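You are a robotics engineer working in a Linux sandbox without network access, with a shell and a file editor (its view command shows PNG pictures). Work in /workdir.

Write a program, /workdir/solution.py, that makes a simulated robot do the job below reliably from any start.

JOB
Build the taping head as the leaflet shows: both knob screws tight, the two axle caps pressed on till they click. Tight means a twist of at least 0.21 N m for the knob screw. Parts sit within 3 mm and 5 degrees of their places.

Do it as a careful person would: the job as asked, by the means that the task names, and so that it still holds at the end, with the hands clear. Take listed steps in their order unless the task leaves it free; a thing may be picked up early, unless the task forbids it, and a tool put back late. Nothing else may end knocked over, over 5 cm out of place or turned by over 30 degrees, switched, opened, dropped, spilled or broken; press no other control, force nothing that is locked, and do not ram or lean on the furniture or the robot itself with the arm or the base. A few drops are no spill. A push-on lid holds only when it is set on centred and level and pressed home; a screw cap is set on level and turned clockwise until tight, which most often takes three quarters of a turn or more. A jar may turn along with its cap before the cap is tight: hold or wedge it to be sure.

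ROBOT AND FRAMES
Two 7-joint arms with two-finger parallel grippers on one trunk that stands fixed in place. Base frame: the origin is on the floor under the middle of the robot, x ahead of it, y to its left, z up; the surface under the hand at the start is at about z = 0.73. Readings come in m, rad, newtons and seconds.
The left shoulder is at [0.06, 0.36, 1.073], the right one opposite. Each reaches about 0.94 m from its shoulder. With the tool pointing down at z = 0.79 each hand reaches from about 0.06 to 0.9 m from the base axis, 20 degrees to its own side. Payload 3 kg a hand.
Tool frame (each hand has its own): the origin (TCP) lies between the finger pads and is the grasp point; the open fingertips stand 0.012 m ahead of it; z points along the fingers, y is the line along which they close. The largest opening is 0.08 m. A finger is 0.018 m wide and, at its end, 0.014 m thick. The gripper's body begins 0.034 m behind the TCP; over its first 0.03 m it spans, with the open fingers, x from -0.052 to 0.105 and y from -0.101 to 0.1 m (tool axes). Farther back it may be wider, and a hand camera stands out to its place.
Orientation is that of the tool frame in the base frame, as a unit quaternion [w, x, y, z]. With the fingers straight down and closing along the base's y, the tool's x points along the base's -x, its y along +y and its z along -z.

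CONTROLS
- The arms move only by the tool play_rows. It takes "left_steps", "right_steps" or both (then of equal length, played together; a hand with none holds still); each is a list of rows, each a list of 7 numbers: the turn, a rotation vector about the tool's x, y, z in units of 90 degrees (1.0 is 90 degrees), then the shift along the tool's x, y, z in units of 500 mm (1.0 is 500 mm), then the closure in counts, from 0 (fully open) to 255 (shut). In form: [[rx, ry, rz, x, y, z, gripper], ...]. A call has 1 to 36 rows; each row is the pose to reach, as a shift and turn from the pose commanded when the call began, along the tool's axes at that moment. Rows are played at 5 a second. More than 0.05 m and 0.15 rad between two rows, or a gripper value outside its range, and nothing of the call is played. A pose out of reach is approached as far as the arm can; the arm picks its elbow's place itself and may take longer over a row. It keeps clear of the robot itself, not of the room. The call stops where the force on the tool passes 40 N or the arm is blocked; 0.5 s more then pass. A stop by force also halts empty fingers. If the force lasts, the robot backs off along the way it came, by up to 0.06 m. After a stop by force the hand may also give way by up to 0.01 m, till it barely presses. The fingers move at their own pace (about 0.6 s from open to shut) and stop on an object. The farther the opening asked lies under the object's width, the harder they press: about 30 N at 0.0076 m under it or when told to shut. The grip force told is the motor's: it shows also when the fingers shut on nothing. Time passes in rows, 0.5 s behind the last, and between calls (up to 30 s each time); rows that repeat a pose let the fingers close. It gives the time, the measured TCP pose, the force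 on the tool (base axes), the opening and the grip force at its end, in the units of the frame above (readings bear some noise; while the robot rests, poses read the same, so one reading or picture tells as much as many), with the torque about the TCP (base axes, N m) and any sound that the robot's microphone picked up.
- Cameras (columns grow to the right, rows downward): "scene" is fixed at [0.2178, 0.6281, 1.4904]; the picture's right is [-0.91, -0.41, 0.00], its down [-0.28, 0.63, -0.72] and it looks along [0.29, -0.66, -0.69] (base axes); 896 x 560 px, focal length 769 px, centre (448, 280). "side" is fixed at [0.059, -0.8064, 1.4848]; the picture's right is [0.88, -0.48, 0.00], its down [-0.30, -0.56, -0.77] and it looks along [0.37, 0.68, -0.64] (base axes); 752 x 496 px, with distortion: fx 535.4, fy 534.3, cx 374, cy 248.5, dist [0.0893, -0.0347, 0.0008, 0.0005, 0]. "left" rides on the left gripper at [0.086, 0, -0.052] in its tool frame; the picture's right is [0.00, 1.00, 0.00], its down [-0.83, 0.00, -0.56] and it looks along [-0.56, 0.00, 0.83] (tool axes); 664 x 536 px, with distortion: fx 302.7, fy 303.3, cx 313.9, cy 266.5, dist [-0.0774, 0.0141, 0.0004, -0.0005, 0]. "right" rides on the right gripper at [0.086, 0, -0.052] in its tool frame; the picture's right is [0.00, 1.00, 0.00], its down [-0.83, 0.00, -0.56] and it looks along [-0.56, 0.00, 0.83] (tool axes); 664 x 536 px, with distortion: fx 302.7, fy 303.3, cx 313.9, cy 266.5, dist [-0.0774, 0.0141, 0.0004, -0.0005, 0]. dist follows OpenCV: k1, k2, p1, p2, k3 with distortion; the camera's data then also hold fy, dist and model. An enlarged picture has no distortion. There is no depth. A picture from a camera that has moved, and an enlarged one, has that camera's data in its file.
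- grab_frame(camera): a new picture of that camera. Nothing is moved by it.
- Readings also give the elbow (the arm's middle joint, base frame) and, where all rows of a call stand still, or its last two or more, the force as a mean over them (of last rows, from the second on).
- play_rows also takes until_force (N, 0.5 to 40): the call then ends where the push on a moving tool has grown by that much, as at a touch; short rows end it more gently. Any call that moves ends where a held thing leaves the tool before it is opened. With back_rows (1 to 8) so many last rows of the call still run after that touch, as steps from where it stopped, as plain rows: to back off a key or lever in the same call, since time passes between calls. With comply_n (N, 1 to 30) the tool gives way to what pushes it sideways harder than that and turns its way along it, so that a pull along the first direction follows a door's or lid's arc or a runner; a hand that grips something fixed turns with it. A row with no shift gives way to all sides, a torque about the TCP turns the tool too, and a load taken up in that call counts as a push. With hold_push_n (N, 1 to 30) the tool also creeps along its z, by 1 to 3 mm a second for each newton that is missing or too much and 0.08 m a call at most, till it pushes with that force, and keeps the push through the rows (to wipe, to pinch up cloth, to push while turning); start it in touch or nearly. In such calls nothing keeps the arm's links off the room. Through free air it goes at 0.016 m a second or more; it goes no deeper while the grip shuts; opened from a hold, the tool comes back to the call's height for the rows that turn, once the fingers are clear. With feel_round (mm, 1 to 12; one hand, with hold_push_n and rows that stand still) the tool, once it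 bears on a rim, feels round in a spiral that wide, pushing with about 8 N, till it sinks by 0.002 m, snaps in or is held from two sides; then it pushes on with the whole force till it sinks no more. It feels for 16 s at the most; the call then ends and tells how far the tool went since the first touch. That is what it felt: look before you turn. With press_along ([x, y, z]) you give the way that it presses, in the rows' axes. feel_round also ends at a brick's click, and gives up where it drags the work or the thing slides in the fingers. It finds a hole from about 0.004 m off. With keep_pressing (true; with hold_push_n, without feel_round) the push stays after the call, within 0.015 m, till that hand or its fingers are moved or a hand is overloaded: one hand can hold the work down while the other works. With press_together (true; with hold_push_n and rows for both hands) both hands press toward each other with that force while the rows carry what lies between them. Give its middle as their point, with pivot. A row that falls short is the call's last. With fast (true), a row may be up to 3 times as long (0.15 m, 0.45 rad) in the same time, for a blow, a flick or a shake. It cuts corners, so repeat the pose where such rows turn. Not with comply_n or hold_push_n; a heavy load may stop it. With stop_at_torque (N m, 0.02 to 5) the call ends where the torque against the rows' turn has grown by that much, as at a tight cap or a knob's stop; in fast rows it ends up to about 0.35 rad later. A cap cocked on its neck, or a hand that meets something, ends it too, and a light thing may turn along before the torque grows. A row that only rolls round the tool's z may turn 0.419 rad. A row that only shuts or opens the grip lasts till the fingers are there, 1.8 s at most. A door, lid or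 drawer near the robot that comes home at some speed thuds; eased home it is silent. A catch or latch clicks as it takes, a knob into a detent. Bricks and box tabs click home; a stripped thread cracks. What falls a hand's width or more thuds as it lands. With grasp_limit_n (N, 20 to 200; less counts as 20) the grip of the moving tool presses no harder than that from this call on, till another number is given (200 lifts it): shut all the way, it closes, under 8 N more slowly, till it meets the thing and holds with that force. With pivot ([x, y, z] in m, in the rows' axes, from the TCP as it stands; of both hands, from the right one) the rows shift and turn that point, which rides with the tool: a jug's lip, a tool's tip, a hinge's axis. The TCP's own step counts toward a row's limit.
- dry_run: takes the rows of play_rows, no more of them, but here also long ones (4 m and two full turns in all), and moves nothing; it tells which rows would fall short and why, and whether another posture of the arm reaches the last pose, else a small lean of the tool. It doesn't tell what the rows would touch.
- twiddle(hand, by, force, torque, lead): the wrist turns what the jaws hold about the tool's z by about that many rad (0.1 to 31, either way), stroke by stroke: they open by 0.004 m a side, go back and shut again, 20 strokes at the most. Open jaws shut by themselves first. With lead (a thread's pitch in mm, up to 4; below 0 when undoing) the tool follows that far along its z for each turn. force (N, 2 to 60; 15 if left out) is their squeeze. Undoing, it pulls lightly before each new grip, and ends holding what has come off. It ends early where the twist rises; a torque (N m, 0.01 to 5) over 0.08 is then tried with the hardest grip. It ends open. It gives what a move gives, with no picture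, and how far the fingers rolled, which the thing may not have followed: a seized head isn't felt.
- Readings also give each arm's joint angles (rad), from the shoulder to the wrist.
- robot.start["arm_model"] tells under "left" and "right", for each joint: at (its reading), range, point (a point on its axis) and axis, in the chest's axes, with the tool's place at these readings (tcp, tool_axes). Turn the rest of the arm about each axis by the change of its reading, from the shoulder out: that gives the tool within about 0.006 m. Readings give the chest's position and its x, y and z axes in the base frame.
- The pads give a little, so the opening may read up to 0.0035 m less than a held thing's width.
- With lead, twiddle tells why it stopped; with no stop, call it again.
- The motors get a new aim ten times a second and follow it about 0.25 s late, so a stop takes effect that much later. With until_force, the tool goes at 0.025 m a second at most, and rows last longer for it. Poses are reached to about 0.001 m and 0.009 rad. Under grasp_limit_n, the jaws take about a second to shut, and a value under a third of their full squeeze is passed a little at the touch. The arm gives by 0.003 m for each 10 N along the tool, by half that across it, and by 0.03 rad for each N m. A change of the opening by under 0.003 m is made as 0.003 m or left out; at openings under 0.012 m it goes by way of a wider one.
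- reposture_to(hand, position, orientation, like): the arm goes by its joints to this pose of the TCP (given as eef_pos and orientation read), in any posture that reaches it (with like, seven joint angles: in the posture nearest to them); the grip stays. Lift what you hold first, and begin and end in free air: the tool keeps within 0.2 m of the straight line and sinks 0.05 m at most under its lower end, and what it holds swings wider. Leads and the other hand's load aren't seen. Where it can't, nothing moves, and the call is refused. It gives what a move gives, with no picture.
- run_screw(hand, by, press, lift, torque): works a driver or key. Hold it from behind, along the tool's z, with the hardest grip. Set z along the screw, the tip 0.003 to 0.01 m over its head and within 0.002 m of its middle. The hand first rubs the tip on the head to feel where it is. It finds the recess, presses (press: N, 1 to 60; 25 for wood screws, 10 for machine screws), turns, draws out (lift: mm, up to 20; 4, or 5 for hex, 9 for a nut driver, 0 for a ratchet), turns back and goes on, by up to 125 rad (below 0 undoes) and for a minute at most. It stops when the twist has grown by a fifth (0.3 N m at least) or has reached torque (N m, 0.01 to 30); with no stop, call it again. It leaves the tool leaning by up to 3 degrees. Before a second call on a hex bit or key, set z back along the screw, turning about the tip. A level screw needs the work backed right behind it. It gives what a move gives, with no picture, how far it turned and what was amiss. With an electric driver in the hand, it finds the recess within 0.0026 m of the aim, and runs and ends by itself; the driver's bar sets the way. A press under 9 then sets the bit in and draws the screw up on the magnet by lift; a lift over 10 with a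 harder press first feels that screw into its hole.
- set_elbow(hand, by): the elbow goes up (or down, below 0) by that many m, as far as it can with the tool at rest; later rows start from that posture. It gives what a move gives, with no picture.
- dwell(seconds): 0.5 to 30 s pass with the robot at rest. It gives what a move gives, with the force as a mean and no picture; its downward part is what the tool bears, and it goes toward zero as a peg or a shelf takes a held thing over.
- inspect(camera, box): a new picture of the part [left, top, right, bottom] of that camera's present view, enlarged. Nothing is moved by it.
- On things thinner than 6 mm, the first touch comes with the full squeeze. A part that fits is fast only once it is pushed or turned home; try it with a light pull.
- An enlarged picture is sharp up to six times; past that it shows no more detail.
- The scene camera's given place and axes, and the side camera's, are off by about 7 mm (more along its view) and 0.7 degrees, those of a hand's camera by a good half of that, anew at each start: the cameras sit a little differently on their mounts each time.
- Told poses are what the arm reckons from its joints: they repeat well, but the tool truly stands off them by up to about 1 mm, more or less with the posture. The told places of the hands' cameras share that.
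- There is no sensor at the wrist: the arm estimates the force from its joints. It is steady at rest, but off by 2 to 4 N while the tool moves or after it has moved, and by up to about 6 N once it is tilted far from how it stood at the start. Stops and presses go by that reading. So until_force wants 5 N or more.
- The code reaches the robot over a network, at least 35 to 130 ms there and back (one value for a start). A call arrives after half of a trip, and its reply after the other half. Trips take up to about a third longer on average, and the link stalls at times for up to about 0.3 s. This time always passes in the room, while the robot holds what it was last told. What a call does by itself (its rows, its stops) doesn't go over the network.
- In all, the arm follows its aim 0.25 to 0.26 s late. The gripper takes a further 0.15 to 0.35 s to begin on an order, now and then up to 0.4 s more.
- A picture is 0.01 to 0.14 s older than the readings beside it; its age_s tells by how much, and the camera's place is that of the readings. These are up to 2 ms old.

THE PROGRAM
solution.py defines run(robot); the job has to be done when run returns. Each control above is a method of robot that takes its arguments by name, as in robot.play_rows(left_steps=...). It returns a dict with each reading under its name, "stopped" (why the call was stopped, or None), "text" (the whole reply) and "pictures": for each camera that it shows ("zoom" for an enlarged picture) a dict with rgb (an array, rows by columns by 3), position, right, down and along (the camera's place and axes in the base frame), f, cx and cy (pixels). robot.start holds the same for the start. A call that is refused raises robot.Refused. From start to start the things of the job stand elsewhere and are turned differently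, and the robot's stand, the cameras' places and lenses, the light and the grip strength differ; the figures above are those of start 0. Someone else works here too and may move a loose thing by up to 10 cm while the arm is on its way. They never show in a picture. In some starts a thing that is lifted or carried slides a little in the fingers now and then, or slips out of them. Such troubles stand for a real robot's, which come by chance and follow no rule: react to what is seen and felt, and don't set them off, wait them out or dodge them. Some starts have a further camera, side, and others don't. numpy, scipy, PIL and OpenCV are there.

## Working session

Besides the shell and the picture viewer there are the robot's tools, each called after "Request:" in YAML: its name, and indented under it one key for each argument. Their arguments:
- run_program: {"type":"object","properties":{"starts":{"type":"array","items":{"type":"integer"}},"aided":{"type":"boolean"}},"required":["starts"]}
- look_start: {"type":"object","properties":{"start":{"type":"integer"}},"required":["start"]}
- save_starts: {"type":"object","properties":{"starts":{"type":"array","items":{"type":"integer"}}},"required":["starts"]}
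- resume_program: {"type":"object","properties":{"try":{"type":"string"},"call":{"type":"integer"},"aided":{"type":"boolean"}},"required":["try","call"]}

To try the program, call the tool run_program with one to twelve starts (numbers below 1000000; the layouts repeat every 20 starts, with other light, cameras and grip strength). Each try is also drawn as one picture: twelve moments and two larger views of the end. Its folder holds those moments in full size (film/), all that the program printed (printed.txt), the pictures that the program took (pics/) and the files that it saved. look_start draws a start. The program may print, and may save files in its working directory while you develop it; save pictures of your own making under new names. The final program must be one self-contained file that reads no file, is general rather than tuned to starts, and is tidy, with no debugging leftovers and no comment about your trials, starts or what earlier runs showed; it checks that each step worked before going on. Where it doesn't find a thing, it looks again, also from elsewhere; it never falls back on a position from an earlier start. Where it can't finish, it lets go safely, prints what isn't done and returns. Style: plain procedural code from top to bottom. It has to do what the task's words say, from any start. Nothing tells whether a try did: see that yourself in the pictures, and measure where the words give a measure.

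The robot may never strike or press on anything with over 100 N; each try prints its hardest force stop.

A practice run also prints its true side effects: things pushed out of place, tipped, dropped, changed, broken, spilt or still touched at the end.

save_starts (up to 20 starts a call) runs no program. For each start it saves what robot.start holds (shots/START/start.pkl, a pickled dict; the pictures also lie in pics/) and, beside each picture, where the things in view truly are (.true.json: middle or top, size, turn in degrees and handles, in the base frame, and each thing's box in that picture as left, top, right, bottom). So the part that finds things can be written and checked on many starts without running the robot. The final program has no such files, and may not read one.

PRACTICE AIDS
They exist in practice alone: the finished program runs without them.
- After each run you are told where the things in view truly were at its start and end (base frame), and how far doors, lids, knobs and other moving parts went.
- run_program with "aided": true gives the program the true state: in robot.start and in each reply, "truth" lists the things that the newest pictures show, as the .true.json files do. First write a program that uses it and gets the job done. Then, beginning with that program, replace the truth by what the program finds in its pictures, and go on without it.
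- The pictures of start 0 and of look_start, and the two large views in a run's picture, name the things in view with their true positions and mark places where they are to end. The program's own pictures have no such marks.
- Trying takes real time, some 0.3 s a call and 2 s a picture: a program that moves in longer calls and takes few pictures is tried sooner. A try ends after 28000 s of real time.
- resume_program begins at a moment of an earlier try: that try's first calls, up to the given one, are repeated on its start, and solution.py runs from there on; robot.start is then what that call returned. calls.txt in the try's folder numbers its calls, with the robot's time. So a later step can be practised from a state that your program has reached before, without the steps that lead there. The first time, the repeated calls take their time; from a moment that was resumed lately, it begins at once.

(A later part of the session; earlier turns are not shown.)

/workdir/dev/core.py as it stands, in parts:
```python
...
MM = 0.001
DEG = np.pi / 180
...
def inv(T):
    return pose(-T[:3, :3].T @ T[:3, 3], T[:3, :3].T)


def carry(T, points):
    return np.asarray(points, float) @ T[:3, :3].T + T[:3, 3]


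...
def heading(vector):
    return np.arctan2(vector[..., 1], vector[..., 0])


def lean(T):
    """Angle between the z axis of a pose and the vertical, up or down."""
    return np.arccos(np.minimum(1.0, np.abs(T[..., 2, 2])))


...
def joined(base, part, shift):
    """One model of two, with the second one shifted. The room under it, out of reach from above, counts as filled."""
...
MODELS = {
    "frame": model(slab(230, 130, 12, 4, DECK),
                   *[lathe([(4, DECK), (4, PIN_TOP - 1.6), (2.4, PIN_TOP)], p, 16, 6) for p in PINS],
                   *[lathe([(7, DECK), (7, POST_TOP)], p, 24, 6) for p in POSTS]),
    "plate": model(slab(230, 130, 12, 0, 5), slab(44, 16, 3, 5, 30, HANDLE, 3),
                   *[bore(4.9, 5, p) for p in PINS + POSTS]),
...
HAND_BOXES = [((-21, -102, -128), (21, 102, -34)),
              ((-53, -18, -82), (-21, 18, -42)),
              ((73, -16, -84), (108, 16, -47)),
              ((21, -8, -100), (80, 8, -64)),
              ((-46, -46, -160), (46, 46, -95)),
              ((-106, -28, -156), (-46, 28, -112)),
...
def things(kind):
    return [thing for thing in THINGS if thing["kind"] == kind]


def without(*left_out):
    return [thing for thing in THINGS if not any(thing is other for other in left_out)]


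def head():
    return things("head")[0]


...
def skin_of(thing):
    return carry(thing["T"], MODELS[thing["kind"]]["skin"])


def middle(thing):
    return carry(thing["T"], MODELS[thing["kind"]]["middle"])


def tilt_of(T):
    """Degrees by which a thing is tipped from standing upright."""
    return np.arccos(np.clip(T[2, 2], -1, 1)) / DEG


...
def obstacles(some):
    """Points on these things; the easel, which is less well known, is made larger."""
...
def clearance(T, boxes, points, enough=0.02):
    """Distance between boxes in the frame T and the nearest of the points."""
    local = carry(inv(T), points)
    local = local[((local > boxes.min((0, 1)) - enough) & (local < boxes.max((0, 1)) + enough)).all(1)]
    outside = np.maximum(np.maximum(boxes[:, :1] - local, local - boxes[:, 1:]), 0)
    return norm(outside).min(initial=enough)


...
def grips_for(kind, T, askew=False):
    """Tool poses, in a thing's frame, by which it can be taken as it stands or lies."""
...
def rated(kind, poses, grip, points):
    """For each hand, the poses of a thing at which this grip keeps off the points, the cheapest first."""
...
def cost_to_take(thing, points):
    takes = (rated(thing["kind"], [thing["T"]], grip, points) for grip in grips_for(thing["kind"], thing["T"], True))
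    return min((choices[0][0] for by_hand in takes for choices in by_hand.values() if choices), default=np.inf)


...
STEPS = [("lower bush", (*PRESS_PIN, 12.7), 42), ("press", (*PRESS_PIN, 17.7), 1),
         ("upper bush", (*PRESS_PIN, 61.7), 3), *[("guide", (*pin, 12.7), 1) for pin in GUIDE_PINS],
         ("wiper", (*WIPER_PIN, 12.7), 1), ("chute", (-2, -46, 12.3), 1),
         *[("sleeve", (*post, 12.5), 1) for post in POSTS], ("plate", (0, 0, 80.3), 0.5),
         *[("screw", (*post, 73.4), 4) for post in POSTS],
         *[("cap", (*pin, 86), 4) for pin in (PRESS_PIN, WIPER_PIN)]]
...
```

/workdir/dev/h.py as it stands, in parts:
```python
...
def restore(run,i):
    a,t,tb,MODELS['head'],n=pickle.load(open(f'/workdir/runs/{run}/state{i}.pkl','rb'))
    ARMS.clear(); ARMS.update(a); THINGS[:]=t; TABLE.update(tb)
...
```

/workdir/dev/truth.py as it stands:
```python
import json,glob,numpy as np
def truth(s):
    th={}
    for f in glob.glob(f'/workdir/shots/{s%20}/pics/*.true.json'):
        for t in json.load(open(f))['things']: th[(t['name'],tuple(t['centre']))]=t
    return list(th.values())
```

```bash
cd /workdir; cat src/60_handle.py; cat dev/h.py dev/t50.py dev/t51.py dev/t46.py
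```

```text
# ---------------------------------------------------------------- handling

def rise(robot, hand):
    """Lifts the hand straight up; an arm too folded or too stretched for that takes it up at a slant."""
    start = ARMS[hand]["tool"]
    top = aloft(start, boxes_of(hand))
    if fell_short(play(robot, hand, between(start, top, 0.012), rest=3)) and off_by(hand, top) > 0.01:
        out = (start[:3, 3] - SHOULDER[hand]) * [1, 1, 0]
        move(robot, hand, pose(0.05 * np.sign(0.5 - norm(out)) * unit(out)) @ top, rest=3)


def let_go(robot, hand):
    """Opens the jaws and lifts the hand clear."""
    arm = ARMS[hand]
    opening = arm["opening"]
    if arm["held"]:
        opening = max(opening, opening_for(arm["held"]["kind"], arm["grip"]))
    arm["held"] = None
    set_jaws(robot, hand, opening)
    rise(robot, hand)


def holds(hand):
    """Whether the thing that was taken still keeps the jaws apart."""
    arm = ARMS[hand]
    return bool(arm["held"]) and arm["opening"] > 0.005


def grasp(robot, hand, thing, grip):
    """Lowers the open jaws round a thing and shuts them. Tells whether they hold it."""
    arm = ARMS[hand]
    move(robot, hand, aloft(thing["T"] @ grip, boxes_of(hand), skin_of(thing)[:, 2].max() + 0.006), rest=1)
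    feel(robot, hand, thing["T"] @ grip, rest=1)
    if off_by(hand, thing["T"] @ grip) > 0.003:
        return False
    grip = inv(thing["T"]) @ arm["tool"]
    set_jaws(robot, hand, 0)
    centre = carry(inv(grip), np.array(HOLDS[thing["kind"]][0]) * MM)
    arm["held"], arm["grip"] = thing, grip @ pose([0, centre[1], 0])
    excess = arm["opening"] + JAW_PLAY - opening_for(thing["kind"], arm["grip"])
    return holds(hand) and excess < 0.007 and (excess > -0.007 or not upright(thing["T"]))


def take(robot, hand, thing, grip):
    """Takes a thing by the planned grip and lifts it. Tells whether it is in the hand."""
    tool = thing["T"] @ grip
    set_jaws(robot, hand, opening_for(thing["kind"], grip))
    if not hover(robot, hand, tool):
        return False
    lost = gone([look(robot, hand)], middle(thing), 0.25)
    if not lost and is_there(robot, hand, thing):
        over = aloft(thing["T"] @ grip, boxes_of(hand), skin_of(thing)[:, 2].max() + 0.01)
        stopped = move(robot, hand, over, rest=3)["stopped"]
        view = look(robot, hand, skin_of(thing))
        in_place = measure_thing(view, thing, 2) or not shows(view, thing)
        if in_place and not stopped and grasp(robot, hand, thing, grip):
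            rise(robot, hand)
            if holds(hand):
                return True
        let_go(robot, hand)
    look_for(robot, lost or [thing])
    if thing.get("sure") and not lost:
        MISSES.append((hand, tool))
    return False


def best_seat(robot, hand, base, seats):
    """The seat, turned as suits the arm, at which the held thing can be put down."""
    arm = ARMS[hand]
    make_room(robot, hand)
    points = obstacles(without(arm["held"]))
    choices = rated(arm["held"]["kind"], [base @ seat for seat in seats], arm["grip"], points)[hand] if seats else []
    for _ in range(12):
        if not choices:
            break
        if in_reach(robot, hand, visit(arm["held"]["kind"], choices[0][1], arm["grip"])):
            return inv(base) @ choices[0][1]
        choices = unlike(choices)
    return None


def sight(robot, hand, seat, grip):
    """Measures the head with the empty hand from where the plate, which hides it, is to be put on."""
    if travel(robot, hand, raised(head()["T"] @ seat @ grip, 0.07)) and is_there(robot, hand, head()):
        move(robot, hand, raised(head()["T"] @ seat @ grip, 0.05), rest=3)
        if is_there(robot, hand, head()):
            return True
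    look_for(robot, [head()])
    return False


def line_up(robot, hand, host, seat):
    """Brings the held thing to just over its seat, measuring both on the way. Gives the goal, or None.

    A host that does not show from here is looked at with the other hand, which then does for the next try.
    """
    arm, thing = ARMS[hand], ARMS[hand]["held"]
    goal = host["T"] @ seat if host else seat
    if not hover(robot, hand, goal @ arm["grip"]):
        return None
    mouth = TABLE_Z + MM * {"head": PIN_TOP, "block": BLOCK_TOP, None: 6}[host and host["kind"]]
    just_seen = host and host.pop("sure", False)
    for margin in (0.009, 0.004):
        if not holds(hand):
            return None
        measure_grip(robot, hand)
        if host and thing["kind"] != "plate":
            if not is_there(robot, hand, host) and not just_seen:
                rise(robot, hand)
                look_for(robot, [host])
                return None
            goal = host["T"] @ seat
        lowest_point = carry(goal, MODELS[thing["kind"]]["skin"])[:, 2].min()
        over = goal @ pose((mouth + margin - lowest_point) * goal[2, :3]) @ arm["grip"]
        if is_blocked(move(robot, hand, over, rest=3)):
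            rise(robot, hand)
            return None
    return goal if holds(hand) and off_by(hand, over) < 0.004 else None


def relative(places, host):
    return [inv(host["T"]) @ place for place in places] if host else places


def lower(robot, hand, goal, hole):
    """Lowers the held thing to the goal, feeling round for the hole if it meets a rim. Tells whether it is there."""
    arm, thing = ARMS[hand], ARMS[hand]["held"]
    out_of_reach = fell_short(feel(robot, hand, goal @ arm["grip"], rest=1))
    for attempt in range(3):
        short = thing["T"][2, 3] - goal[2, 3]
        if not hole or not holds(hand) or out_of_reach or short < 0.003:
            break
        if attempt == 0:
            feel(robot, hand, raised(arm["tool"], -short), 12, rest=1)
        else:
            play(robot, hand, [arm["tool"]], rest=9, hold_push_n=12, feel_round=3,
                 press_along=(-UP @ arm["tool"][:3, :3]).tolist())
    return holds(hand) and thing["T"][2, 3] < goal[2, 3] + (0.003 if hole else 0.015)


def put(robot, hand, host, seats):
    """Brings the held thing to one of the seats, on the host or else on the table. Gives its pose, or None."""
    for _ in range(3):
        seat = best_seat(robot, hand, host["T"] if host else np.eye(4), seats) if holds(hand) else None
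        if seat is None:
            break
        goal = line_up(robot, hand, host, seat)
        if goal is None:
            continue
        if lower(robot, hand, goal, bool(host)):
            return goal
        if holds(hand):
            rise(robot, hand)
            if host and ARMS[hand]["held"]["kind"] == "plate":
                look_for(robot, [host])
    return None


def leave(robot, hand, place):
    """Lets the held thing go at its place, or after it has slipped out, and sees where it is."""
    thing = ARMS[hand]["held"]
    let_go(robot, hand)
    if place is not None:
        thing["T"] = place
    if place is None or abs(tilt_of(place) - as_it_rests(thing)) > 3 or not is_there(robot, hand, thing, 8):
        look_for(robot, [thing])


def set_aside(robot, hand):
    """Puts down what the hand holds, wherever there is room; if the arm can get nowhere, right where it is."""
    thing, place = ARMS[hand]["held"], None
    for block in things("block") if thing["kind"] == "screw" else []:
        place = put(robot, hand, block, relative(block_holes(), block))
    for tilt, *_ in sorted(RESTS[thing["kind"]], key=lambda rest: abs(rest[0] - tilt_of(thing["T"]))):
        if place is None and holds(hand):
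            place = put(robot, hand, None, free_places(thing, tilt))
    if place is None and holds(hand):
        feel(robot, hand, raised(ARMS[hand]["tool"], TABLE_Z - skin_of(thing)[:, 2].min()))
    leave(robot, hand, place)


def approach(robot, ways, opening, points):
    """Brings a hand to over the start of the easiest of these ways of the tool. Gives hand and way, or None."""
    boxes = hand_boxes(opening)
    rooms = [max(room_cost(tool, boxes, points) for tool in way) for way in ways]
    choices = [(room + arm_cost(hand, way).max(), hand, way) for room, way in zip(rooms, ways) for hand in HANDS
               if room < np.inf and lowest(way, boxes).min() > TABLE_Z + MM]
    for _, hand, way in sorted(choices, key=lambda choice: choice[0])[:12]:
        make_room(robot, hand)
        set_jaws(robot, hand, opening)
        above = raised(way[0], 0.02)
        if in_reach(robot, hand, [above, way[0], way[len(way) // 2], way[-1]]) and hover(robot, hand, way[0]):
            move(robot, hand, above, rest=2)
            return hand, way
    return None


def rake(robot, thing):
    """Draws a part that lies where it cannot be taken toward free room, with the shut fingertips on its back.

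    Tells whether that could be tried.
    """
    if thing.get("strokes") == 6 or (thing["kind"] == "screw" and upright(thing["T"])):
        return False
    thing["strokes"] = thing.get("strokes", 0) + 1
    body, easel = skin_of(thing), things("easel")[0]
    easel["T"] = easel["T"] @ pose([0, 0, np.clip(carry(inv(easel["T"]), body)[:, 2].min(), -0.015, 0)])
    points = np.vstack([skin_of(other) for other in without(thing)])
    back, nearest = body[body[:, 2] > body[:, 2].max() - 0.002].mean(0), cKDTree(points)
    tools = [pose(back, pointing(yaw * DEG, -side * tilt * DEG)) @ pose([-side * 0.009, 0, -0.012])
             for side, yaw, tilt in itertools.product((1, -1), range(0, 360, 20), (10, 20, 30, 40))]
    for away in sorted(circle(1, 0, sides=12), key=lambda way: -nearest.query(body + 0.02 * way)[0].min())[:4]:
        stroke = np.array([pose(share * (0.036 * away - 0.008 * UP)) for share in (0, 0.5, 1)])
        plan = approach(robot, [stroke @ tool for tool in tools if tool[:3, 2] @ away < 0.02], 0, points)
        if plan:
            hand, way = plan
            touch = feel(robot, hand, raised(way[0], -0.011), 6)
            if touch["stopped"] and not is_blocked(touch):
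                tool = ARMS[hand]["tool"]
                play(robot, hand, between(tool, pose(0.036 * away) @ tool, 0.002), hold_push_n=8,
                     press_along=(-UP @ tool[:3, :3]).tolist())
            rise(robot, hand)
            look_for(robot, [thing])
            return True
    return False


def steer_head(robot, ways, opening):
    """Takes hold of the head, leads it along the easiest of these ways of the tool, and sees where it is then."""
    plan = approach(robot, ways, opening, obstacles(without(head())))
    if not plan:
        return
    hand, way = plan
    if not feel(robot, hand, way[0], rest=1)["stopped"]:
        set_jaws(robot, hand, 0)
        play(robot, hand, list(way), rest=2)
        set_jaws(robot, hand, opening)
        head()["T"] = way[-1] @ inv(way[0]) @ head()["T"]
    rise(robot, hand)
    if not is_there(robot, hand, head(), 8):
        look_for(robot, [head()])


def tip_frame(robot):
    """Tips the frame by a pin, to each side in turn, so that a part that has fallen in slides off the deck.

    Tells whether that could be tried.
    """
    if not things("head") or is_covered() or any(map(holds, HANDS)) or head().get("tips") == 6:
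        return False
    head()["tips"] = head().get("tips", 0) + 1
    pin, side = (CHUTE_PINS[1], 1) if head()["tips"] % 2 else (GUIDE_PINS[1], -1)
    edge = head()["T"] @ pose([0, side * 0.063, 0.002])
    angles = [*range(0, 27, 3), *[27] * 8, *range(24, -1, -3)]
    arc = np.array([edge @ pose(rotation=turn("x", -side * a * DEG)) @ inv(edge) for a in angles])
    holds_on_pin = [pose(np.array([*pin, PIN_TOP - 2]) * MM, pointing(yaw * DEG)) for yaw in (90, -90)]
    steer_head(robot, [arc @ head()["T"] @ hold for hold in holds_on_pin], 0.02)
    return True


def shift_head(robot, thing):
    """Lifts the head, once a screw holds its plate, a little away from a part that it shuts in.

    Tells whether that could be tried; it is done once at the most.
    """
    if len(things("screw")) == KIT["screw"] or head().get("shifted"):
        return False
    shell, neighbours = MODELS["head"]["skin"], obstacles(without(head()))
    bounds, beyond = np.array([[shell.min(0), shell.max(0)]]), obstacles(without(head(), thing))
    shifts = [shift for shift in circle(0.028, 0, sides=12)
              if clearance(pose(shift) @ head()["T"], bounds, neighbours) > 0.005]
    costs = [cost_to_take(thing, np.vstack([beyond, skin_of(head()) + shift])) for shift in shifts]
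    if min(costs, default=np.inf) == np.inf:
        return False
    head()["shifted"] = True
    hop = [(0, 0), (0, 4), (0, 8), (0.3, 8), (0.7, 8), (1, 8), (1, 6), (1, 3), (1, 0)]
    track = np.array([pose(share * shifts[np.argmin(costs)] + height * MM * UP) for share, height in hop])
    holds_on_handle = [pose(np.array([*HANDLE, PLATE_TOP + 20]) * MM, pointing(yaw * DEG)) for yaw in (0, 180)]
    steer_head(robot, [track @ head()["T"] @ hold for hold in holds_on_handle], 0.03)
    return True
import sys,glob,pickle,time; sys.path.insert(0,'/workdir/dev')
import core; from core import *
from truth import truth
np.set_printoptions(precision=3,suppress=True,linewidth=170)
KIND={'head frame':'frame','spacer sleeve':'sleeve','guide roller':'guide','wiper roller':'wiper','press roller':'press','flanged bush':'lower bush','tape chute':'chute','cover plate':'plate','knob screw':'screw','axle cap':'cap'}
def load(s,run=None):
    L=pickle.load(open(sorted(glob.glob(f'/workdir/runs/{run or "0[01][019]"}_start{s}/log.pkl'))[-1],'rb'))
    ARMS.clear(); THINGS.clear()
    for h in HANDS: ARMS[h]={'mount':CAMERA_ON_TOOL,'held':None}
    return [dict(make_view(p['hand'],p,p['gap']),tag=p['tag']) for p in L]
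def overlay(view,things,scale=1):
    im=np.clip(view['image'][:,:,::-1],0,255).astype(np.uint8); im=cv2.resize(im,None,fx=scale,fy=scale,interpolation=cv2.INTER_CUBIC)
    for t in things:
        e=visible_edges(t['kind'],t['T'],view,[o for o in things if o is not t])
        for u,v in project(view,carry(t['T'],e[:,:3])): cv2.circle(im,(int(((u+.5)*scale-.5)*16),int(((v+.5)*scale-.5)*16)),12,(255,0,255),-1,cv2.LINE_AA,4)
    return im
def sheet(ims,cols,name='/workdir/dev/v.png',sc=1):
    ims=list(ims)
    while len(ims)%cols: ims.append(np.zeros_like(ims[0]))
    o=np.vstack([np.hstack(ims[i:i+cols]) for i in range(0,len(ims),cols)])
    cv2.imwrite(name,cv2.resize(o,None,fx=sc,fy=sc,interpolation=cv2.INTER_AREA))
import json,os
def restore(run,i):
    a,t,tb,MODELS['head'],n=pickle.load(open(f'/workdir/runs/{run}/state{i}.pkl','rb'))
    ARMS.clear(); ARMS.update(a); THINGS[:]=t; TABLE.update(tb)
def pics(run,lo,hi,hand=None,gap=0.08):
    out=[]
    for f in sorted(glob.glob(f'/workdir/runs/{run}/pics/*.png'),key=lambda f:int(os.path.basename(f).split('_')[0])):
        n,c=os.path.basename(f)[:-4].split('_')[:2]
        if lo<=int(n)<=hi and (c in HANDS or (c=='zoom' and hand)):
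            p=json.load(open(f[:-4]+'.json')); p['rgb']=cv2.imread(f)[:,:,::-1]
            out.append(dict(make_view(c if c in HANDS else hand,p,gap),n=int(n)))
    return out
from h import *
# how the extra box changes the cheapest take of each part in natural layouts
full=list(core.HAND_BOXES); old=[b for b in full if b[0][0]!=-106]
seen=set()
for run in sorted(glob.glob('/workdir/runs/03[0-9]_start*/state0.pkl')):
    r=run.split('/')[-2]; lay=int(r.split('start')[1])%20
    if lay in seen: continue
    seen.add(lay); restore(r,0); out=[]
    for t in THINGS:
        if t['kind'] not in HOLDS: continue
        c=[]
        for B in (old,full):
            core.HAND_BOXES[:]=B
            c.append(cost_to_take(t,obstacles(without(t))))
        if c[1]>c[0]+0.2: out.append((t['kind'],round(c[0],1),round(c[1],1)))
    print(lay,r,out,flush=True)
from h import *
full=list(core.HAND_BOXES); old=[b for b in full if b[0][0]!=-106]
for run in ('034_start139','035_start159'):
  restore(run,7); t=things('chute')[0]; E=things('easel')[0]; P=obstacles(without(t))
  for g in grips_for('chute',t['T']):
    if abs(g[0,1])>0.5: continue
    T=t['T']@g; c=[]
    for B in (old,full):
        core.HAND_BOXES[:]=B
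        r=rated('chute',[t['T']],g,P); c.append([round(float(v[0][0]),1) if v else None for v in r.values()])
    box=np.array([full[5]])*MM
    print(c,'x',T[:3,0],'z',T[2,3].round(3),'pilot clearance',round(clearance(T,box,obstacles([E]),0.1),3),round(clearance(T,box,skin_of(E),0.1),3),'arm',arm_cost('left',T[None]).round(1))
  print()
from h import *
def fake(robot,ways,opening,points):
    boxes=hand_boxes(opening); t0=time.time()
    rooms=[max(room_cost(tool,boxes,points) for tool in way) for way in ways]
    L=list(itertools.product((1,-1),range(0,360,20),(10,20,30,40)))
    ch=[(round(float(room+arm_cost(hand,way).max()),1),hand[0],L[i]) for i,(room,way) in enumerate(zip(rooms,ways)) for hand in HANDS if room<np.inf and lowest(way,boxes).min()>TABLE_Z+MM]
    print('  away',((ways[0][-1]-ways[0][0])[:2,3]/0.036).round(2),len(ch),sorted(ch)[:4],round(time.time()-t0,1))
core.approach=fake
for run,kind in (('037_start171','chute'),('037_start162','cap'),('037_start167','lower bush')):
    restore(run,99); t=things(kind)[0]; print(run); t.pop('strokes'); rake(None,t)
```

```bash
cd /workdir/dev; N=14 python sum.py 042_start166 | cut -c1-220; ls ../runs/042_start166; cat w.py | head -120
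```

```text
##### 042_start166 [896 1710s] end | Stopped: no way was found to take the axle cap to its place. / Not fitted: axle cap
   | [66 114s] > take right screw@[ 0.439 -0.191 0.74 ] [-0.0039 0. 0.0316]y-180t40.5
   | [118 200s] fit grip chute share 0.89 n83 d[-1.1 -0.8 4.1] r[ 1.8 -0.4 1.7] TRUE d[ 0.9 1.1 -4.5] tilt 70 vs 69.5
   | [136 231s] fit measure_thing chute share 0.99 n110 d[ 0.4 -0.2 -0.6] r[-3.1 -3.7 0.1]
  1 press | [186 295s] play_rows {'until_force': 10} | stopped in row 25 (right hand): force | F [0.2, -3.7, 2.8] M [0.37, 0.06, 0.12] gap 0.0469 z 0.811
  1 press | [187 296s] play_rows {'until_force': 12} | stopped in row 3 (right hand): force | F [-1.0, -4.5, 0.4] M [0.35, 0.1, -0.08] gap 0.0469 z 0.8102
  1 press | [188 303s] play_rows hold_push | the right tool went since the first touch: [-0.0026, -0.0006, 0.0002] hold_push | F [1.2, -4.2, -0.1] M [0.51, 0.1, 0.13] gap 0.0469 z 0.7993
  5 guide | [293 431s] FORCED DROP at foot guide
  5 guide | [295 435s] > look_for (guide@[0.592 0.178 0.765])
  5 guide | [305 456s] find guide ['[0.579 0.177 0.742] 0.87/1.56 t90', '[0.579 0.177 0.742] 0.88/1.37 t90', '[0.326 0.019 0.771] 0.74/1.00 t33', '[ 0.449 -0.05 0.763] 0.51/0.78 t0', '[0.326 0.015 0.775] 0.31/0.77 t0']
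  5 guide | [308 463s] FORCED gap to board 10.5 tilt 92
  5 guide | [308 463s] > rake guide@[0.579 0.177 0.742]
  5 guide | [313 473s] approach ('left', '[0.59 0.1658 0.7677]y0t10.0', 'z', array([ 0.17, 0. , -0.98]), 'd', array([-0.036, 0. ]))
  5 guide | [314 475s] play_rows {'until_force': 6} | stopped in row 10 (left hand): force | F [-0.6, -0.7, -0.3] M [0.09, -0.25, 0.07] gap 0.0 z 0.7671
  5 guide | [315 480s] play_rows hold_push | | F [0.8, -0.5, 7.8] M [0.19, -0.05, 0.1] gap 0.0 z 0.7645
  ... 74
calls.txt
film
film.png
find133.pkl
find305.pkl
find325.pkl
find361.pkl
find480.pkl
find527.pkl
find556.pkl
find738.pkl
find793.pkl
find831.pkl
log.txt
o0071_screw.jpg
o0073_screw.jpg
o0081_screw.jpg
o0082_block.jpg
o0084_screw.jpg
o0085_block.jpg
o0101_screw.jpg
o0108_chute.jpg
o0110_chute.jpg
o0118_chute.jpg
o0120_chute.jpg
o0136_chute.jpg
o0143_lowerbush.jpg
o0145_lowerbush.jpg
o0153_lowerbush.jpg
o0154_head.jpg
o0156_lowerbush.jpg
o0157_head.jpg
o0162_head.jpg
o0163_lowerbush.jpg
o0170_press.jpg
o0172_press.jpg
o0180_press.jpg
o0181_head.jpg
o0183_press.jpg
o0184_head.jpg
o0191_head.jpg
o0192_press.jpg
o0201_upperbush.jpg
o0203_upperbush.jpg
o0211_upperbush.jpg
o0212_head.jpg
o0214_upperbush.jpg
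o0215_head.jpg
o0220_head.jpg
o0221_upperbush.jpg
o0228_guide.jpg
o0230_guide.jpg
o0238_guide.jpg
o0239_head.jpg
o0241_guide.jpg
o0242_head.jpg
o0247_head.jpg
o0248_guide.jpg
o0255_guide.jpg
o0257_guide.jpg
o0265_guide.jpg
o0266_head.jpg
o0268_guide.jpg
o0269_head.jpg
o0274_head.jpg
o0275_guide.jpg
o0282_guide.jpg
o0284_guide.jpg
o0308_guide.jpg
o0328_guide.jpg
o0335_guide.jpg
o0337_guide.jpg
o0345_guide.jpg
o0347_guide.jpg
o0352_guide.jpg
o0364_guide.jpg
o0372_guide.jpg
o0374_guide.jpg
o0383_guide.jpg
o0384_head.jpg
o0386_guide.jpg
o0387_head.jpg
o0392_head.jpg
o0393_guide.jpg
o0400_wiper.jpg
o0402_wiper.jpg
o0410_wiper.jpg
o0411_head.jpg
o0413_wiper.jpg
o0414_head.jpg
o0419_head.jpg
o0420_wiper.jpg
o0429_chute.jpg
o0431_chute.jpg
o0439_chute.jpg
o0440_head.jpg
o0442_chute.jpg
o0443_head.jpg
o0448_head.jpg
o0449_chute.jpg
o0458_sleeve.jpg
o0460_sleeve.jpg
o0483_sleeve.jpg
o0490_sleeve.jpg
o0492_sleeve.jpg
o0500_sleeve.jpg
o0501_head.jpg
o0503_sleeve.jpg
o0504_head.jpg
o0509_head.jpg
o0510_sleeve.jpg
o0530_sleeve.jpg
o0537_sleeve.jpg
o0539_sleeve.jpg
o0559_sleeve.jpg
o0566_sleeve.jpg
o0568_sleeve.jpg
o0576_sleeve.jpg
o0578_sleeve.jpg
o0583_sleeve.jpg
o0590_sleeve.jpg
o0592_sleeve.jpg
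o0600_sleeve.jpg
o0602_sleeve.jpg
o0607_sleeve.jpg
o0614_sleeve.jpg
o0616_sleeve.jpg
o0625_sleeve.jpg
o0626_head.jpg
o0628_sleeve.jpg
o0629_head.jpg
o0634_head.jpg
o0635_sleeve.jpg
o0648_head.jpg
o0650_head.jpg
o0655_plate.jpg
o0657_plate.jpg
o0665_plate.jpg
o0667_plate.jpg
o0672_head.jpg
o0673_plate.jpg
o0680_screw.jpg
o0682_screw.jpg
o0690_screw.jpg
o0691_head.jpg
o0693_screw.jpg
o0694_head.jpg
o0703_head.jpg
o0704_screw.jpg
o0711_screw.jpg
o0713_screw.jpg
o0721_screw.jpg
o0722_block.jpg
o0724_screw.jpg
o0725_block.jpg
o0741_screw.jpg
o0748_screw.jpg
o0750_screw.jpg
o0796_screw.jpg
o0804_screw.jpg
o0806_screw.jpg
o0814_screw.jpg
o0815_block.jpg
o0817_screw.jpg
o0818_block.jpg
o0834_screw.jpg
o0841_screw.jpg
o0843_screw.jpg
o0851_screw.jpg
o0852_head.jpg
o0854_screw.jpg
o0855_head.jpg
o0865_head.jpg
o0866_screw.jpg
o0873_cap.jpg
o0875_cap.jpg
o0883_cap.jpg
o0884_head.jpg
o0886_cap.jpg
o0887_head.jpg
o0893_head.jpg
o0894_cap.jpg
pics
printed.txt
solution.py
state0.pkl
state1.pkl
state10.pkl
state11.pkl
state12.pkl
state13.pkl
state14.pkl
state2.pkl
state3.pkl
state4.pkl
state5.pkl
state6.pkl
state7.pkl
state8.pkl
state9.pkl
state99.pkl

# ---- development wrapper
import pickle, time, sys, functools, traceback, os
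np.set_printoptions(precision=4, suppress=True, linewidth=200)
DEV = {"calls": 0, "t": 0, "depth": 0, "pics": 0, "truth": []}
RESUME = None
STOP_AFTER = None
MAX_CALLS = 900
KINDS = {'head frame':'head','spacer sleeve':'sleeve','guide roller':'guide','wiper roller':'wiper','press roller':'press','flanged bush':'bush','tape chute':'chute','cover plate':'plate','knob screw':'screw','axle cap':'cap'}
_print = print
_log = open("log.txt", "w")
def say(*a):
    _print(f"[{DEV['calls']} {DEV['t']:.0f}s]" + " " * DEV["depth"], *a, file=_log, flush=True)
class Proxy:
    def __init__(self, robot):
        self.r, self.start, self.Refused = robot, robot.start, robot.Refused
    def __getattr__(self, name):
        def call(**k):
            DEV["calls"] += 1
            if DEV["calls"] > MAX_CALLS: raise RuntimeError("too many calls")
            try: reply = getattr(self.r, name)(**k)
            except self.r.Refused as e:
                say("REFUSED", name, str(e)[:300]); raise
            DEV["t"] = reply.get("time", DEV["t"])
            if name in ("inspect", "grab_frame"): DEV["pic"] = list(reply["pictures"].values())[0]
            if reply.get("truth"): DEV["truth"] = reply["truth"]
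            lines = [l for l in reply["text"].split("\n") if l and not l.startswith(("stops so far", "left_", "right_", "chest", "time", "left joints", "right joints"))]
            h = k.get("hand") or ("left" if "left_steps" in k else "right")
            if name == "dry_run":
                if "every row is in reach" not in reply["text"]: say("dry", h, reply["text"][:160].replace("\n", " "))
            elif name not in ("inspect", "grab_frame") and (name != "play_rows" or reply["stopped"] or len(k) > 1 or "ound" in reply["text"] or "out of reach" in reply["text"] or "hear" in reply["text"]):
                say(name, {a: b for a, b in k.items() if not a.endswith("steps")}, "|", " / ".join(lines)[:600], "| F", reply[h + "_wrist_force"], "M", reply[h + "_moment"], "gap", reply[h + "_finger_gap"], "z", reply[h + "_eef_pos"][2])
            return reply
        return call
def brief(a):
    if isinstance(a, dict) and "kind" in a: return f"{a['kind']}@{middle(a).round(3)}"
    if isinstance(a, np.ndarray) and a.shape == (4, 4): return f"{a[:3,3].round(4)}y{heading(a[:2,1])/DEG-90:.0f}t{lean(a)/DEG:.1f}"
    if isinstance(a, (list, tuple)): return "(" + ", ".join(brief(x) for x in a[:5]) + ")"
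    if isinstance(a, dict): return "{}"
    if isinstance(a, Proxy): return ""
    return str(a)
def traced(name, enter=True):
    f = globals()[name]
    def g(*a, **k):
        if enter: say(">", name, *[brief(x) for x in a])
        DEV["depth"] += 1; t0 = time.process_time()
        try: r = f(*a, **k)
        finally: DEV["depth"] -= 1
        say("<", name, "=", brief(r), f"cpu{time.process_time()-t0:.1f}")
        return r
    globals()[name] = g
_fit = fit
def overlay(view, kind, T, others, name):
    im = np.clip(view["image"][:, :, ::-1], 0, 255).astype(np.uint8).copy()
    e = visible_edges(kind, T, view, others)
    for u, v in project(view, carry(T, e[:, :3])): cv2.circle(im, (int(u * 16), int(v * 16)), 14, (255, 0, 255), -1, cv2.LINE_AA, 4)
    cv2.imwrite(name, im, [cv2.IMWRITE_JPEG_QUALITY, 80])
    return len(e)
def fit(kind, start, views, freedom, reach, others=(), axes=np.eye(3)):
    T, share = _fit(kind, start, views, freedom, reach, others, axes)
    who = sys._getframe(1).f_code.co_name
    if who not in ("<genexpr>", "<listcomp>", "measure_grip", "calibrate", "find", "find_easel") and (who != "gone" or share < 0.55) or who == "<genexpr>" and sys._getframe(4).f_code.co_name == "gap_over" and start[2, 3] < sys._getframe(4).f_locals["place"][2, 3] + 1e-4:
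        m = MODELS[kind]["middle"]
        d = (carry(T, m) - carry(start, m)) @ axes / MM
        r = Rotation.from_matrix(axes.T @ T[:3, :3] @ start[:3, :3].T @ axes).as_rotvec() / DEG
        n = overlay(views[0], kind, T, others, f"o{DEV['calls']:04d}_{kind.replace(' ', '')}.jpg")
        say(f"fit {who.replace('<genexpr>', 'seated')} {kind} share {share:.2f} n{n} d{d.round(1)} r{r.round(1)}")
    return T, share
for _n in ("take", "put", "look_for", "set_aside", "leave", "take_stock", "tighten", "click_on", "tip_frame", "shift_head", "rake"): traced(_n)
for _n in ("next_move", "calibrate", "gap_over", "finish", "line_up", "grasp", "confirmed"): traced(_n, False)
DROPS = {}
_clearest = clearest
def clearest(fits):
    r = _clearest(fits)
    if sys._getframe(1).f_code.co_name == "measure_thing": say(f"  MULTI {r[1]:.2f} d{((r[0][:3,3]-sys._getframe(1).f_locals['thing']['T'][:3,3])/MM).round(1)}")
    return r
_measure_grip = measure_grip
def measure_grip(robot, hand):
    arm = ARMS[hand]; thing = arm["held"]; before = thing["T"]; m = MODELS[thing["kind"]]["middle"]
    _measure_grip(robot, hand)
    axes = arm["tool"][:3, :3]
    d = (carry(thing["T"], m) - carry(before, m)) @ axes / MM
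    r = Rotation.from_matrix(axes.T @ thing["T"][:3, :3] @ before[:3, :3].T @ axes).as_rotvec() / DEG
    near = [t for t in DEV["truth"] if norm(np.array(t["centre"]) - middle(thing)) < 0.03 and KINDS.get(t["name"], "?") in thing["kind"]]
    tr = f"TRUE d{((np.array(near[0]['centre']) - middle(thing)) @ axes / MM).round(1)} tilt {near[0]['tilt']} vs {tilt_of(thing['T']):.1f}" if near else ""
    share = support(thing["kind"], thing["T"], [DEV["view"]])
    n = overlay(DEV["view"], thing["kind"], thing["T"], (), f"o{DEV['calls']:04d}_{thing['kind'].replace(' ', '')}.jpg")
    say(f"fit grip {thing['kind']} share {share:.2f} n{n} d{d.round(1)} r{r.round(1)}", tr)
_look = look
def look(*a, **k):
    DEV["view"] = _look(*a, **k); return DEV["view"]
_take = take
def take(robot, hand, thing, grip):
    r = _take(robot, hand, thing, grip)
    drop = DROPS.pop(DEV.get("step"), None) if r else None
    if isinstance(drop, float):
        arm = ARMS[hand]; make_room(robot, hand)
        goal = head()["T"] @ pose(np.array(STEPS[DEV["step"]][1]) * MM)
        T = arm["tool"].copy(); T[:2, 3] += drop * (goal[:2, 3] - thing["T"][:2, 3])
        way = between(arm["tool"], T, 0.03); rows = rows_for(hand, way + [T] * 3)
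        for row in rows[-5:]: row[6] = max(0, int(255 * (1 - (arm["opening"] + 0.02) / 0.08)))
        read_arms(robot.play_rows(**{hand + "_steps": rows[-36:]})); arm["closure"] = rows[-1][6]
        say("FORCED DROP", thing["kind"]); let_go(robot, hand); look_for(robot, [thing]); return False
    if drop:
        arm = ARMS[hand]; tilt, height = drop
        T = arm["tool"] @ pose(rotation=turn("y", tilt * DEG))
        move(robot, hand, aloft(T, boxes_of(hand)))
        T = raised(T, TABLE_Z + height - lowest(T, boxes_of(hand)))
        feel(robot, hand, T)
        say("FORCED DROP", thing["kind"]); set_jaws(robot, hand, arm["opening"] + 0.02); let_go(robot, hand); look_for(robot, [thing]); return False
    return r
OFFSETS = {}
_line_up = line_up
def line_up(robot, hand, host, seat):
    goal = _line_up(robot, hand, host, seat)
    if goal is not None: say("residual", ((ARMS[hand]["held"]["T"][:3, 3] - goal[:3, 3]) / MM).round(1))
    o = OFFSETS.pop(DEV.get("step"), None) if goal is not None and host is head() else None
    if o:
        S = pose([o[0] * MM, o[1] * MM, 0]); move(robot, hand, S @ ARMS[hand]["tool"], rest=3); goal = S @ goal; say("OFFSET", o)
    return goal
```

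```bash
cd /workdir/dev; cat > t53.py <<'EOF'
from h import *
full=list(core.HAND_BOXES); old=[b for b in full if b[0][0]!=-106]
for run,kind in (('042_start166','cap'),('042_start175','cap'),('042_start179','chute'),('042_start178','chute'),('042_start173','upper bush'),('042_start167','lower bush')):
    restore(run,99); E=things('easel')[0]; H=head()
    print(run,'head',H['T'][:3,3],round(heading(H['T'][:,0])/DEG),'easel',E['T'][:3,3],E['T'][:3,2], 'foot x',skin_of(E)[:,0].min().round(3))
    for t in things(kind):
        c=[]
        for B in (old,full):
            core.HAND_BOXES[:]=B
            c.append(cost_to_take(t,obstacles(without(t))))
        print('  ',kind,middle(t),round(tilt_of(t['T'])),'strokes',t.get('strokes'),c,'in frame',carry(inv(H['T']),middle(t)),'in easel',carry(inv(E['T']),middle(t)))
    restore(run,0)
    for t in things(kind): print('   at 0:',middle(t))
EOF
python t53.py; tail -12 ../runs/042_start166/log.txt | cut -c1-250; grep -n "cap" ../runs/042_start166/log.txt | head -20 | cut -c1-200
```

```text
042_start166 head [ 0.407 -0.05   0.73 ] -90 easel [0.683 0.036 0.863] [-0.867 -0.001  0.499] foot x 0.61
   cap [ 0.558 -0.     0.738] 0 strokes 1 [np.float64(2.4406782254327526), inf] in frame [-0.05   0.15   0.008] in easel [-0.171 -0.036  0.047]
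   at 0: [ 0.224 -0.167  0.738]
   at 0: [ 0.558 -0.     0.738]
042_start175 head [0.391 0.03  0.731] -178 easel [ 0.679 -0.061  0.866] [-0.866  0.002  0.501] foot x 0.605
   cap [0.567 0.086 0.74 ] 132 strokes 1 [inf, inf] in frame [-0.179 -0.05   0.009] in easel [-0.166  0.147  0.034]
   at 0: [ 0.307 -0.134  0.738]
   at 0: [ 0.452 -0.16   0.738]
042_start179 head [ 0.456 -0.054  0.731] -90 easel [ 0.728 -0.127  0.866] [-0.865 -0.046  0.499] foot x 0.644
   chute [0.621 0.065 0.741] 90 strokes 1 [inf, inf] in frame [-0.119  0.165  0.011] in easel [-0.156  0.198  0.022]
   at 0: [ 0.296 -0.045  0.74 ]
042_start178 head [0.522 0.01  0.73 ] 179 easel [0.79  0.138 0.864] [-0.863 -0.075  0.5  ] foot x 0.699
   chute [0.69  0.027 0.74 ] 90 strokes 1 [inf, inf] in frame [-0.168 -0.019  0.01 ] in easel [-0.162 -0.101  0.033]
   at 0: [0.61  0.528 0.74 ]
042_start173 head [0.571 0.061 0.731] -76 easel [ 0.768 -0.008  0.865] [-0.861 -0.093  0.5  ] foot x 0.673
   upper bush [ 0.692 -0.075  0.741] 61 strokes 1 [inf, inf] in frame [0.161 0.085 0.011] in easel [-0.148 -0.059  0.01 ]
   at 0: [0.376 0.236 0.739]
042_start167 head [ 0.49  -0.042  0.73 ] -18 easel [ 0.752 -0.065  0.862] [-0.854 -0.14   0.501] foot x 0.646
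   lower bush [ 0.67  -0.106  0.733] 164 strokes 1 [inf, inf] in frame [ 0.191 -0.006  0.002] in easel [-0.156 -0.027  0.011]
   at 0: [ 0.321 -0.072  0.739]
[894 1698s]  < gap_over = 0.0006615317148961353 cpu0.4
[894 1698s] < finish = True cpu0.4
[894 1698s] ===== step 14 cap
[894 1698s]  > rake  cap@[ 0.558 -0.     0.738]
[894 1698s]   approach None
[894 1698s]   approach None
[894 1698s]   approach None
[894 1698s]   approach None
[894 1698s]  < rake = False cpu1.1
[894 1698s]  > shift_head  cap@[ 0.558 -0.     0.738]
[894 1698s]  < shift_head = False cpu2.8
[896 1710s] end
26:[61 82s]  find cap ['[ 0.224 -0.167  0.738] 0.83/1.60 t0', '[ 0.558 -0.     0.738] 0.80/1.54 t0']
27:[61 82s]  < confirmed = (cap@[ 0.224 -0.167  0.738], cap@[ 0.558 -0.     0.738]) cpu0.0
601:[866 1667s] ===== step 13 cap
602:[868 1667s] < next_move = (cap@[ 0.224 -0.167  0.738], right, [ 0.2253 -0.1649  0.747 ]y59t20.0, ([ 0.4173 -0.0943  0.82  ]y-90t0.2), head@[ 0.407 -0.05   0.787]) cpu0.6
603:[868 1667s] > take  right cap@[ 0.224 -0.167  0.738] [0.0021 0.     0.0169]y0t20.0
604:[873 1675s]  fit measure_thing cap share 1.00 n90 d[-0.2  0.2  0.1] r[ 0.  -0.   0.8]
605:[875 1677s]  fit measure_thing cap share 0.98 n90 d[-0.1 -0.4 -0.1] r[ 0.  -0.  -0.2]
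610:[883 1688s]   fit grip cap share 0.95 n66 d[-0.1  0.1 -0.1] r[ 0. -0.  0.] TRUE d[-0.5  0.1  0.2] tilt 0 vs 0.4
612:[886 1690s]   fit grip cap share 0.95 n66 d[-0.2 -0.1 -0.3] r[-0. -0. -0.] TRUE d[-0.4 -0.1  0. ] tilt 0 vs 0.3
621:[894 1698s]   fit seated cap share 0.98 n90 d[ 0.  -0.2  0.7] r[ 0.2 -0.  -0. ]
624:[894 1698s] ===== step 14 cap
625:[894 1698s]  > rake  cap@[ 0.558 -0.     0.738]
631:[894 1698s]  > shift_head  cap@[ 0.558 -0.     0.738]
```

View /workdir/runs/042_start166/film.png

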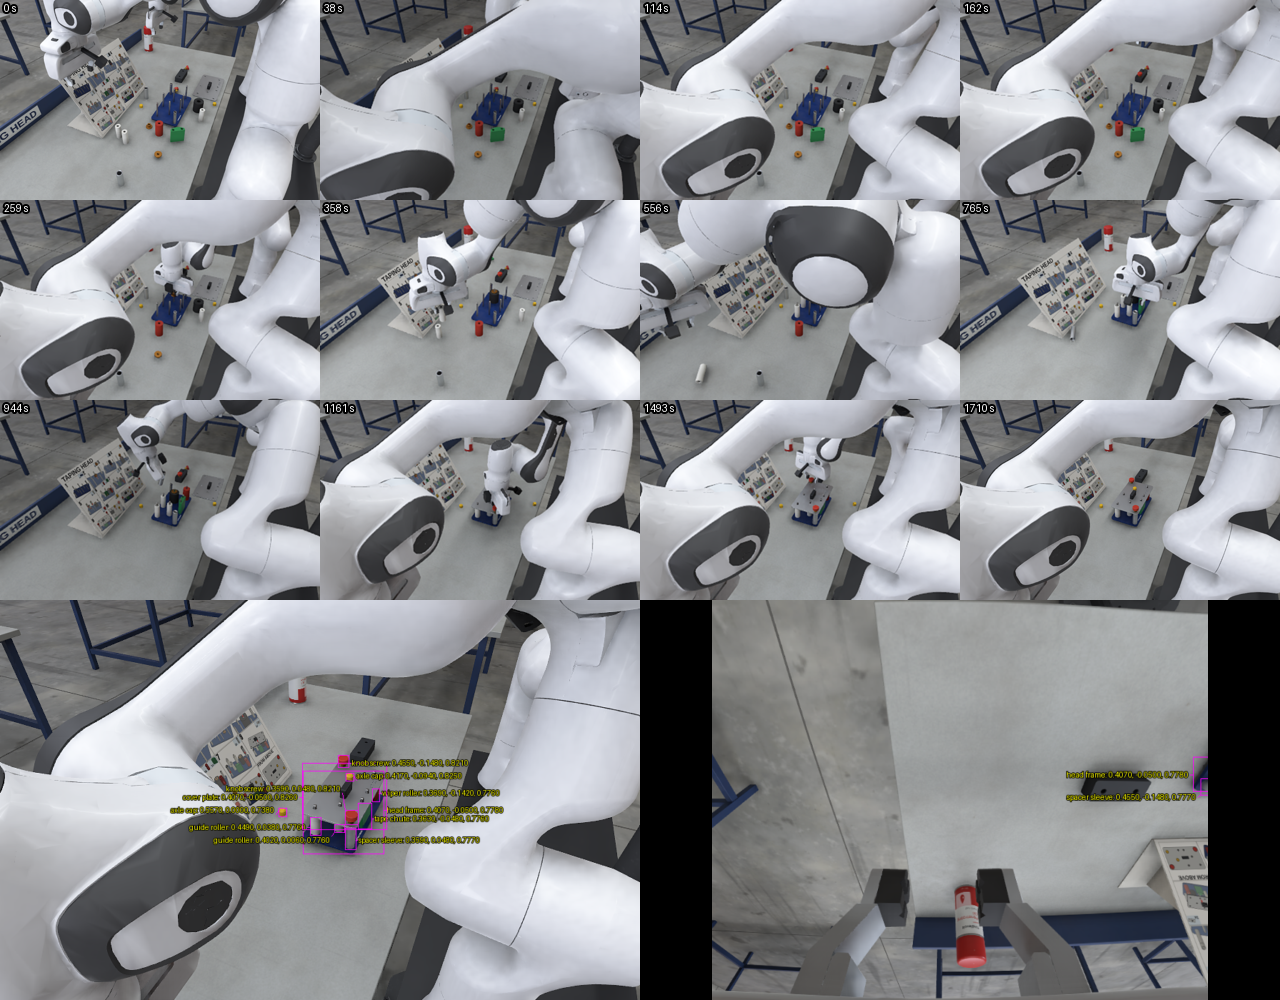

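```bash
cd /workdir/dev; cat > t54.py <<'EOF'
from h import *
full=list(core.HAND_BOXES); old=[b for b in full if b[0][0]!=-106]
for st in (0,14):
    restore('042_start166',st); E=things('easel')[0]; H=head()
    t=things('cap')[-1]; print(st,middle(t),E['T'][:3,3],H['T'][:3,3])
    built=MODELS['frame']
    for kind,place,_ in STEPS: built=joined(built,MODELS[kind],np.array(place)*MM)
    wm=carry(H['T'],built['skin']*[1.06,1.11,1])
    pts=np.vstack([wm,obstacles(things('easel')+things('block'))])
    for B in (old,full):
        core.HAND_BOXES[:]=B
        print('  now',cost_to_take(t,obstacles(without(t))),'with margin',cost_to_take(t,pts))
        for g in grips_for('cap',t['T']):
            r=rated('cap',[t['T']],g,obstacles(without(t)))
            for h,v in r.items():
                if v:
                    T=v[0][1]@g
                    print('     ',h,round(v[0][0],1),'lean',round(lean(T)/DEG),'x',T[:3,0],'z',T[:3,2],'pilot',round(clearance(T,np.array([full[5]])*MM,obstacles([E]),0.1),3),round(clearance(T,np.array([full[5]])*MM,skin_of(E),0.1),3),round(clearance(T,np.array([full[5]])*MM,skin_of(H),0.1),3))
EOF
python t54.py; sed -n 25,50p ../runs/042_start166/log.txt | cut -c1-200; cat ../src/25_find.py | sed -n '/def find_easel/,/^def /p'
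```

```text
0 [ 0.558 -0.     0.738] [0.683 0.036 0.863] [ 0.409 -0.049  0.731]
  now 1.9770621510454058 with margin inf
      left 2.7 lean 20 x [ 0.849 -0.402  0.342] z [ 0.309 -0.146 -0.94 ] pilot 0.1 0.1 0.0
      right 2.0 lean 20 x [ 0.849 -0.402  0.342] z [ 0.309 -0.146 -0.94 ] pilot 0.1 0.1 0.0
      left 2.4 lean 30 x [ 0.835 -0.229  0.5  ] z [ 0.482 -0.132 -0.866] pilot 0.1 0.1 0.0
      right 2.1 lean 30 x [ 0.835 -0.229  0.5  ] z [ 0.482 -0.132 -0.866] pilot 0.1 0.1 0.0
  now inf with margin inf
14 [ 0.558 -0.     0.738] [0.683 0.036 0.863] [ 0.407 -0.05   0.73 ]
  now 2.4406782254327526 with margin inf
      left 2.4 lean 20 x [0.909 0.238 0.342] z [ 0.331  0.087 -0.94 ] pilot 0.1 0.1 0.0
      right 2.4 lean 20 x [ 0.906 -0.248  0.342] z [ 0.33 -0.09 -0.94] pilot 0.1 0.1 0.0
  now inf with margin inf
[61 82s]  < confirmed = (screw@[ 0.469 -0.443  0.74 ], screw@[ 0.439 -0.191  0.74 ]) cpu0.0
[61 82s]  find cap ['[ 0.224 -0.167  0.738] 0.83/1.60 t0', '[ 0.558 -0.     0.738] 0.80/1.54 t0']
[61 82s]  < confirmed = (cap@[ 0.224 -0.167  0.738], cap@[ 0.558 -0.     0.738]) cpu0.0
[61 82s] < take_stock = None cpu25.9
[66 114s] > take  right screw@[ 0.439 -0.191  0.74 ] [-0.0039  0.      0.0316]y-180t40.5
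[71 121s]  fit measure_thing screw share 0.95 n92 d[ 0.2 -0.3 -0. ] r[-0.7 -0.3 -1.3]
[73 124s]  fit measure_thing screw share 0.95 n64 d[-0.5  0.  -0. ] r[0.4 0.4 0.1]
[75 128s]   play_rows {'until_force': 10} |  | F [-2.8, -1.2, 0.9] M [0.18, -0.39, 0.03] gap 0.04 z 0.7499
[76 129s]  < grasp = True cpu0.0
[77 133s] < take = True cpu0.4
[77 133s] > set_aside  right
[77 133s]  > put  right block@[ 0.465 -0.34   0.745] ([-0.032  0.     0.018]y0t0.0, [0.032 0.    0.018]y0t0.0)
[81 138s]    fit grip screw share 0.99 n75 d[ 0.1 -0.4  1.2] r[-0.1 -0.3 -0.1] TRUE d[ 0.2  0.6 -1.3] tilt 0 vs 0.5
[82 138s]    fit measure_thing block share 1.00 n104 d[ 0.  -0.5  0.1] r[-0.  -0.   0.1]
[84 140s]    fit grip screw share 1.00 n72 d[-0.   0.3 -0.4] r[0. 0. 0.] TRUE d[ 0.7 -0.3 -1.5] tilt 0 vs 0.2
[85 140s]    fit measure_thing block share 1.00 n72 d[-0.1  0.3 -0.1] r[ 0.  0. -0.]
[86 142s]   < line_up = [ 0.4646 -0.3085  0.7479]y-130t0.0 cpu0.3
[86 142s]   residual [-0.3  0.3 16.6]
[87 144s]   play_rows {'until_force': 10} |  | F [2.7, -1.2, -0.2] M [0.14, 0.21, 0.01] gap 0.0262 z 0.7804
[87 144s]   lowered True [ 0.1 -0.3 -0.3]
[87 144s]  < put = [ 0.4646 -0.3085  0.7479]y-130t0.0 cpu0.4
[87 144s]  > leave  right [ 0.4646 -0.3085  0.7479]y-130t0.0
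[89 148s]   > look_for  (screw@[ 0.465 -0.308  0.765])
[98 162s]    find screw ['[ 0.465 -0.309  0.765] 0.61/1.41 t0', '[ 0.465 -0.308  0.766] 0.67/1.27 t3', '[ 0.465 -0.308  0.766] 0.68/1.22 t0', '[ 0.475 -0.309  0.77 ] 0.36/1.10 t65', '[0.401 0.106 0.75
[101 174s]     fit measure_thing screw share 0.97 n88 d[ 0.1 -0.3  0. ] r[-0.   0.  -0.8]
[101 174s]    < confirmed = (screw@[ 0.465 -0.309  0.765]) cpu0.1
def find_easel(views):
    """The leaflet's board: the place where there is print on it and none just beside it."""
    rim = [((x, side * 206), (0, side)) for x in range(-130, 60, 20) for side in (-1, 1)]
    rim += [((-146, y), (-1, 0)) for y in range(-190, 191, 20)]
    gaps = (-45, -22, -2, 14, 30, 50)
    points = np.array([(x + gap * dx, y + gap * dy, 0) for gap in gaps for (x, y), (dx, dy) in rim]) * MM
    signs = np.repeat([1, -1], 3 * len(rim))
    maps = [colour_map(view, "print") for view in views]
    best = np.array([0.75, 0.0, 0.0])
    for spans, count in (((0.3, 0.4, 0.5), (31, 33, 11)), ((0.025, 0.03, 0.12), (11, 13, 9))):
        xs, ys, yaws = (np.linspace(b - s, b + s, n) for b, s, n in zip(best, spans, count))
        shifts = np.array([(x, y, 0) for x in xs for y in ys])
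        boards = np.concatenate([carry(resting("easel", -60, (0, 0), yaw), points) + shifts[:, None] for yaw in yaws])
        score = 0
        for view, printed in zip(views, maps):
            seen = cv2.remap(printed, project(view, boards).astype(np.float32), None, cv2.INTER_LINEAR)
            score = score + seen @ signs
        turned, shifted = divmod(score.argmax(), len(shifts))
        best = np.r_[shifts[shifted, :2], yaws[turned]]
    T, share = fit("easel", resting("easel", -60, best[:2], best[2]), views, (8, 8, 1, 0.1, 0.1, 3), 10)
    return [{"kind": "easel", "T": T}] if share > 0.3 else []


def calibrate(hand, frame, views):
```

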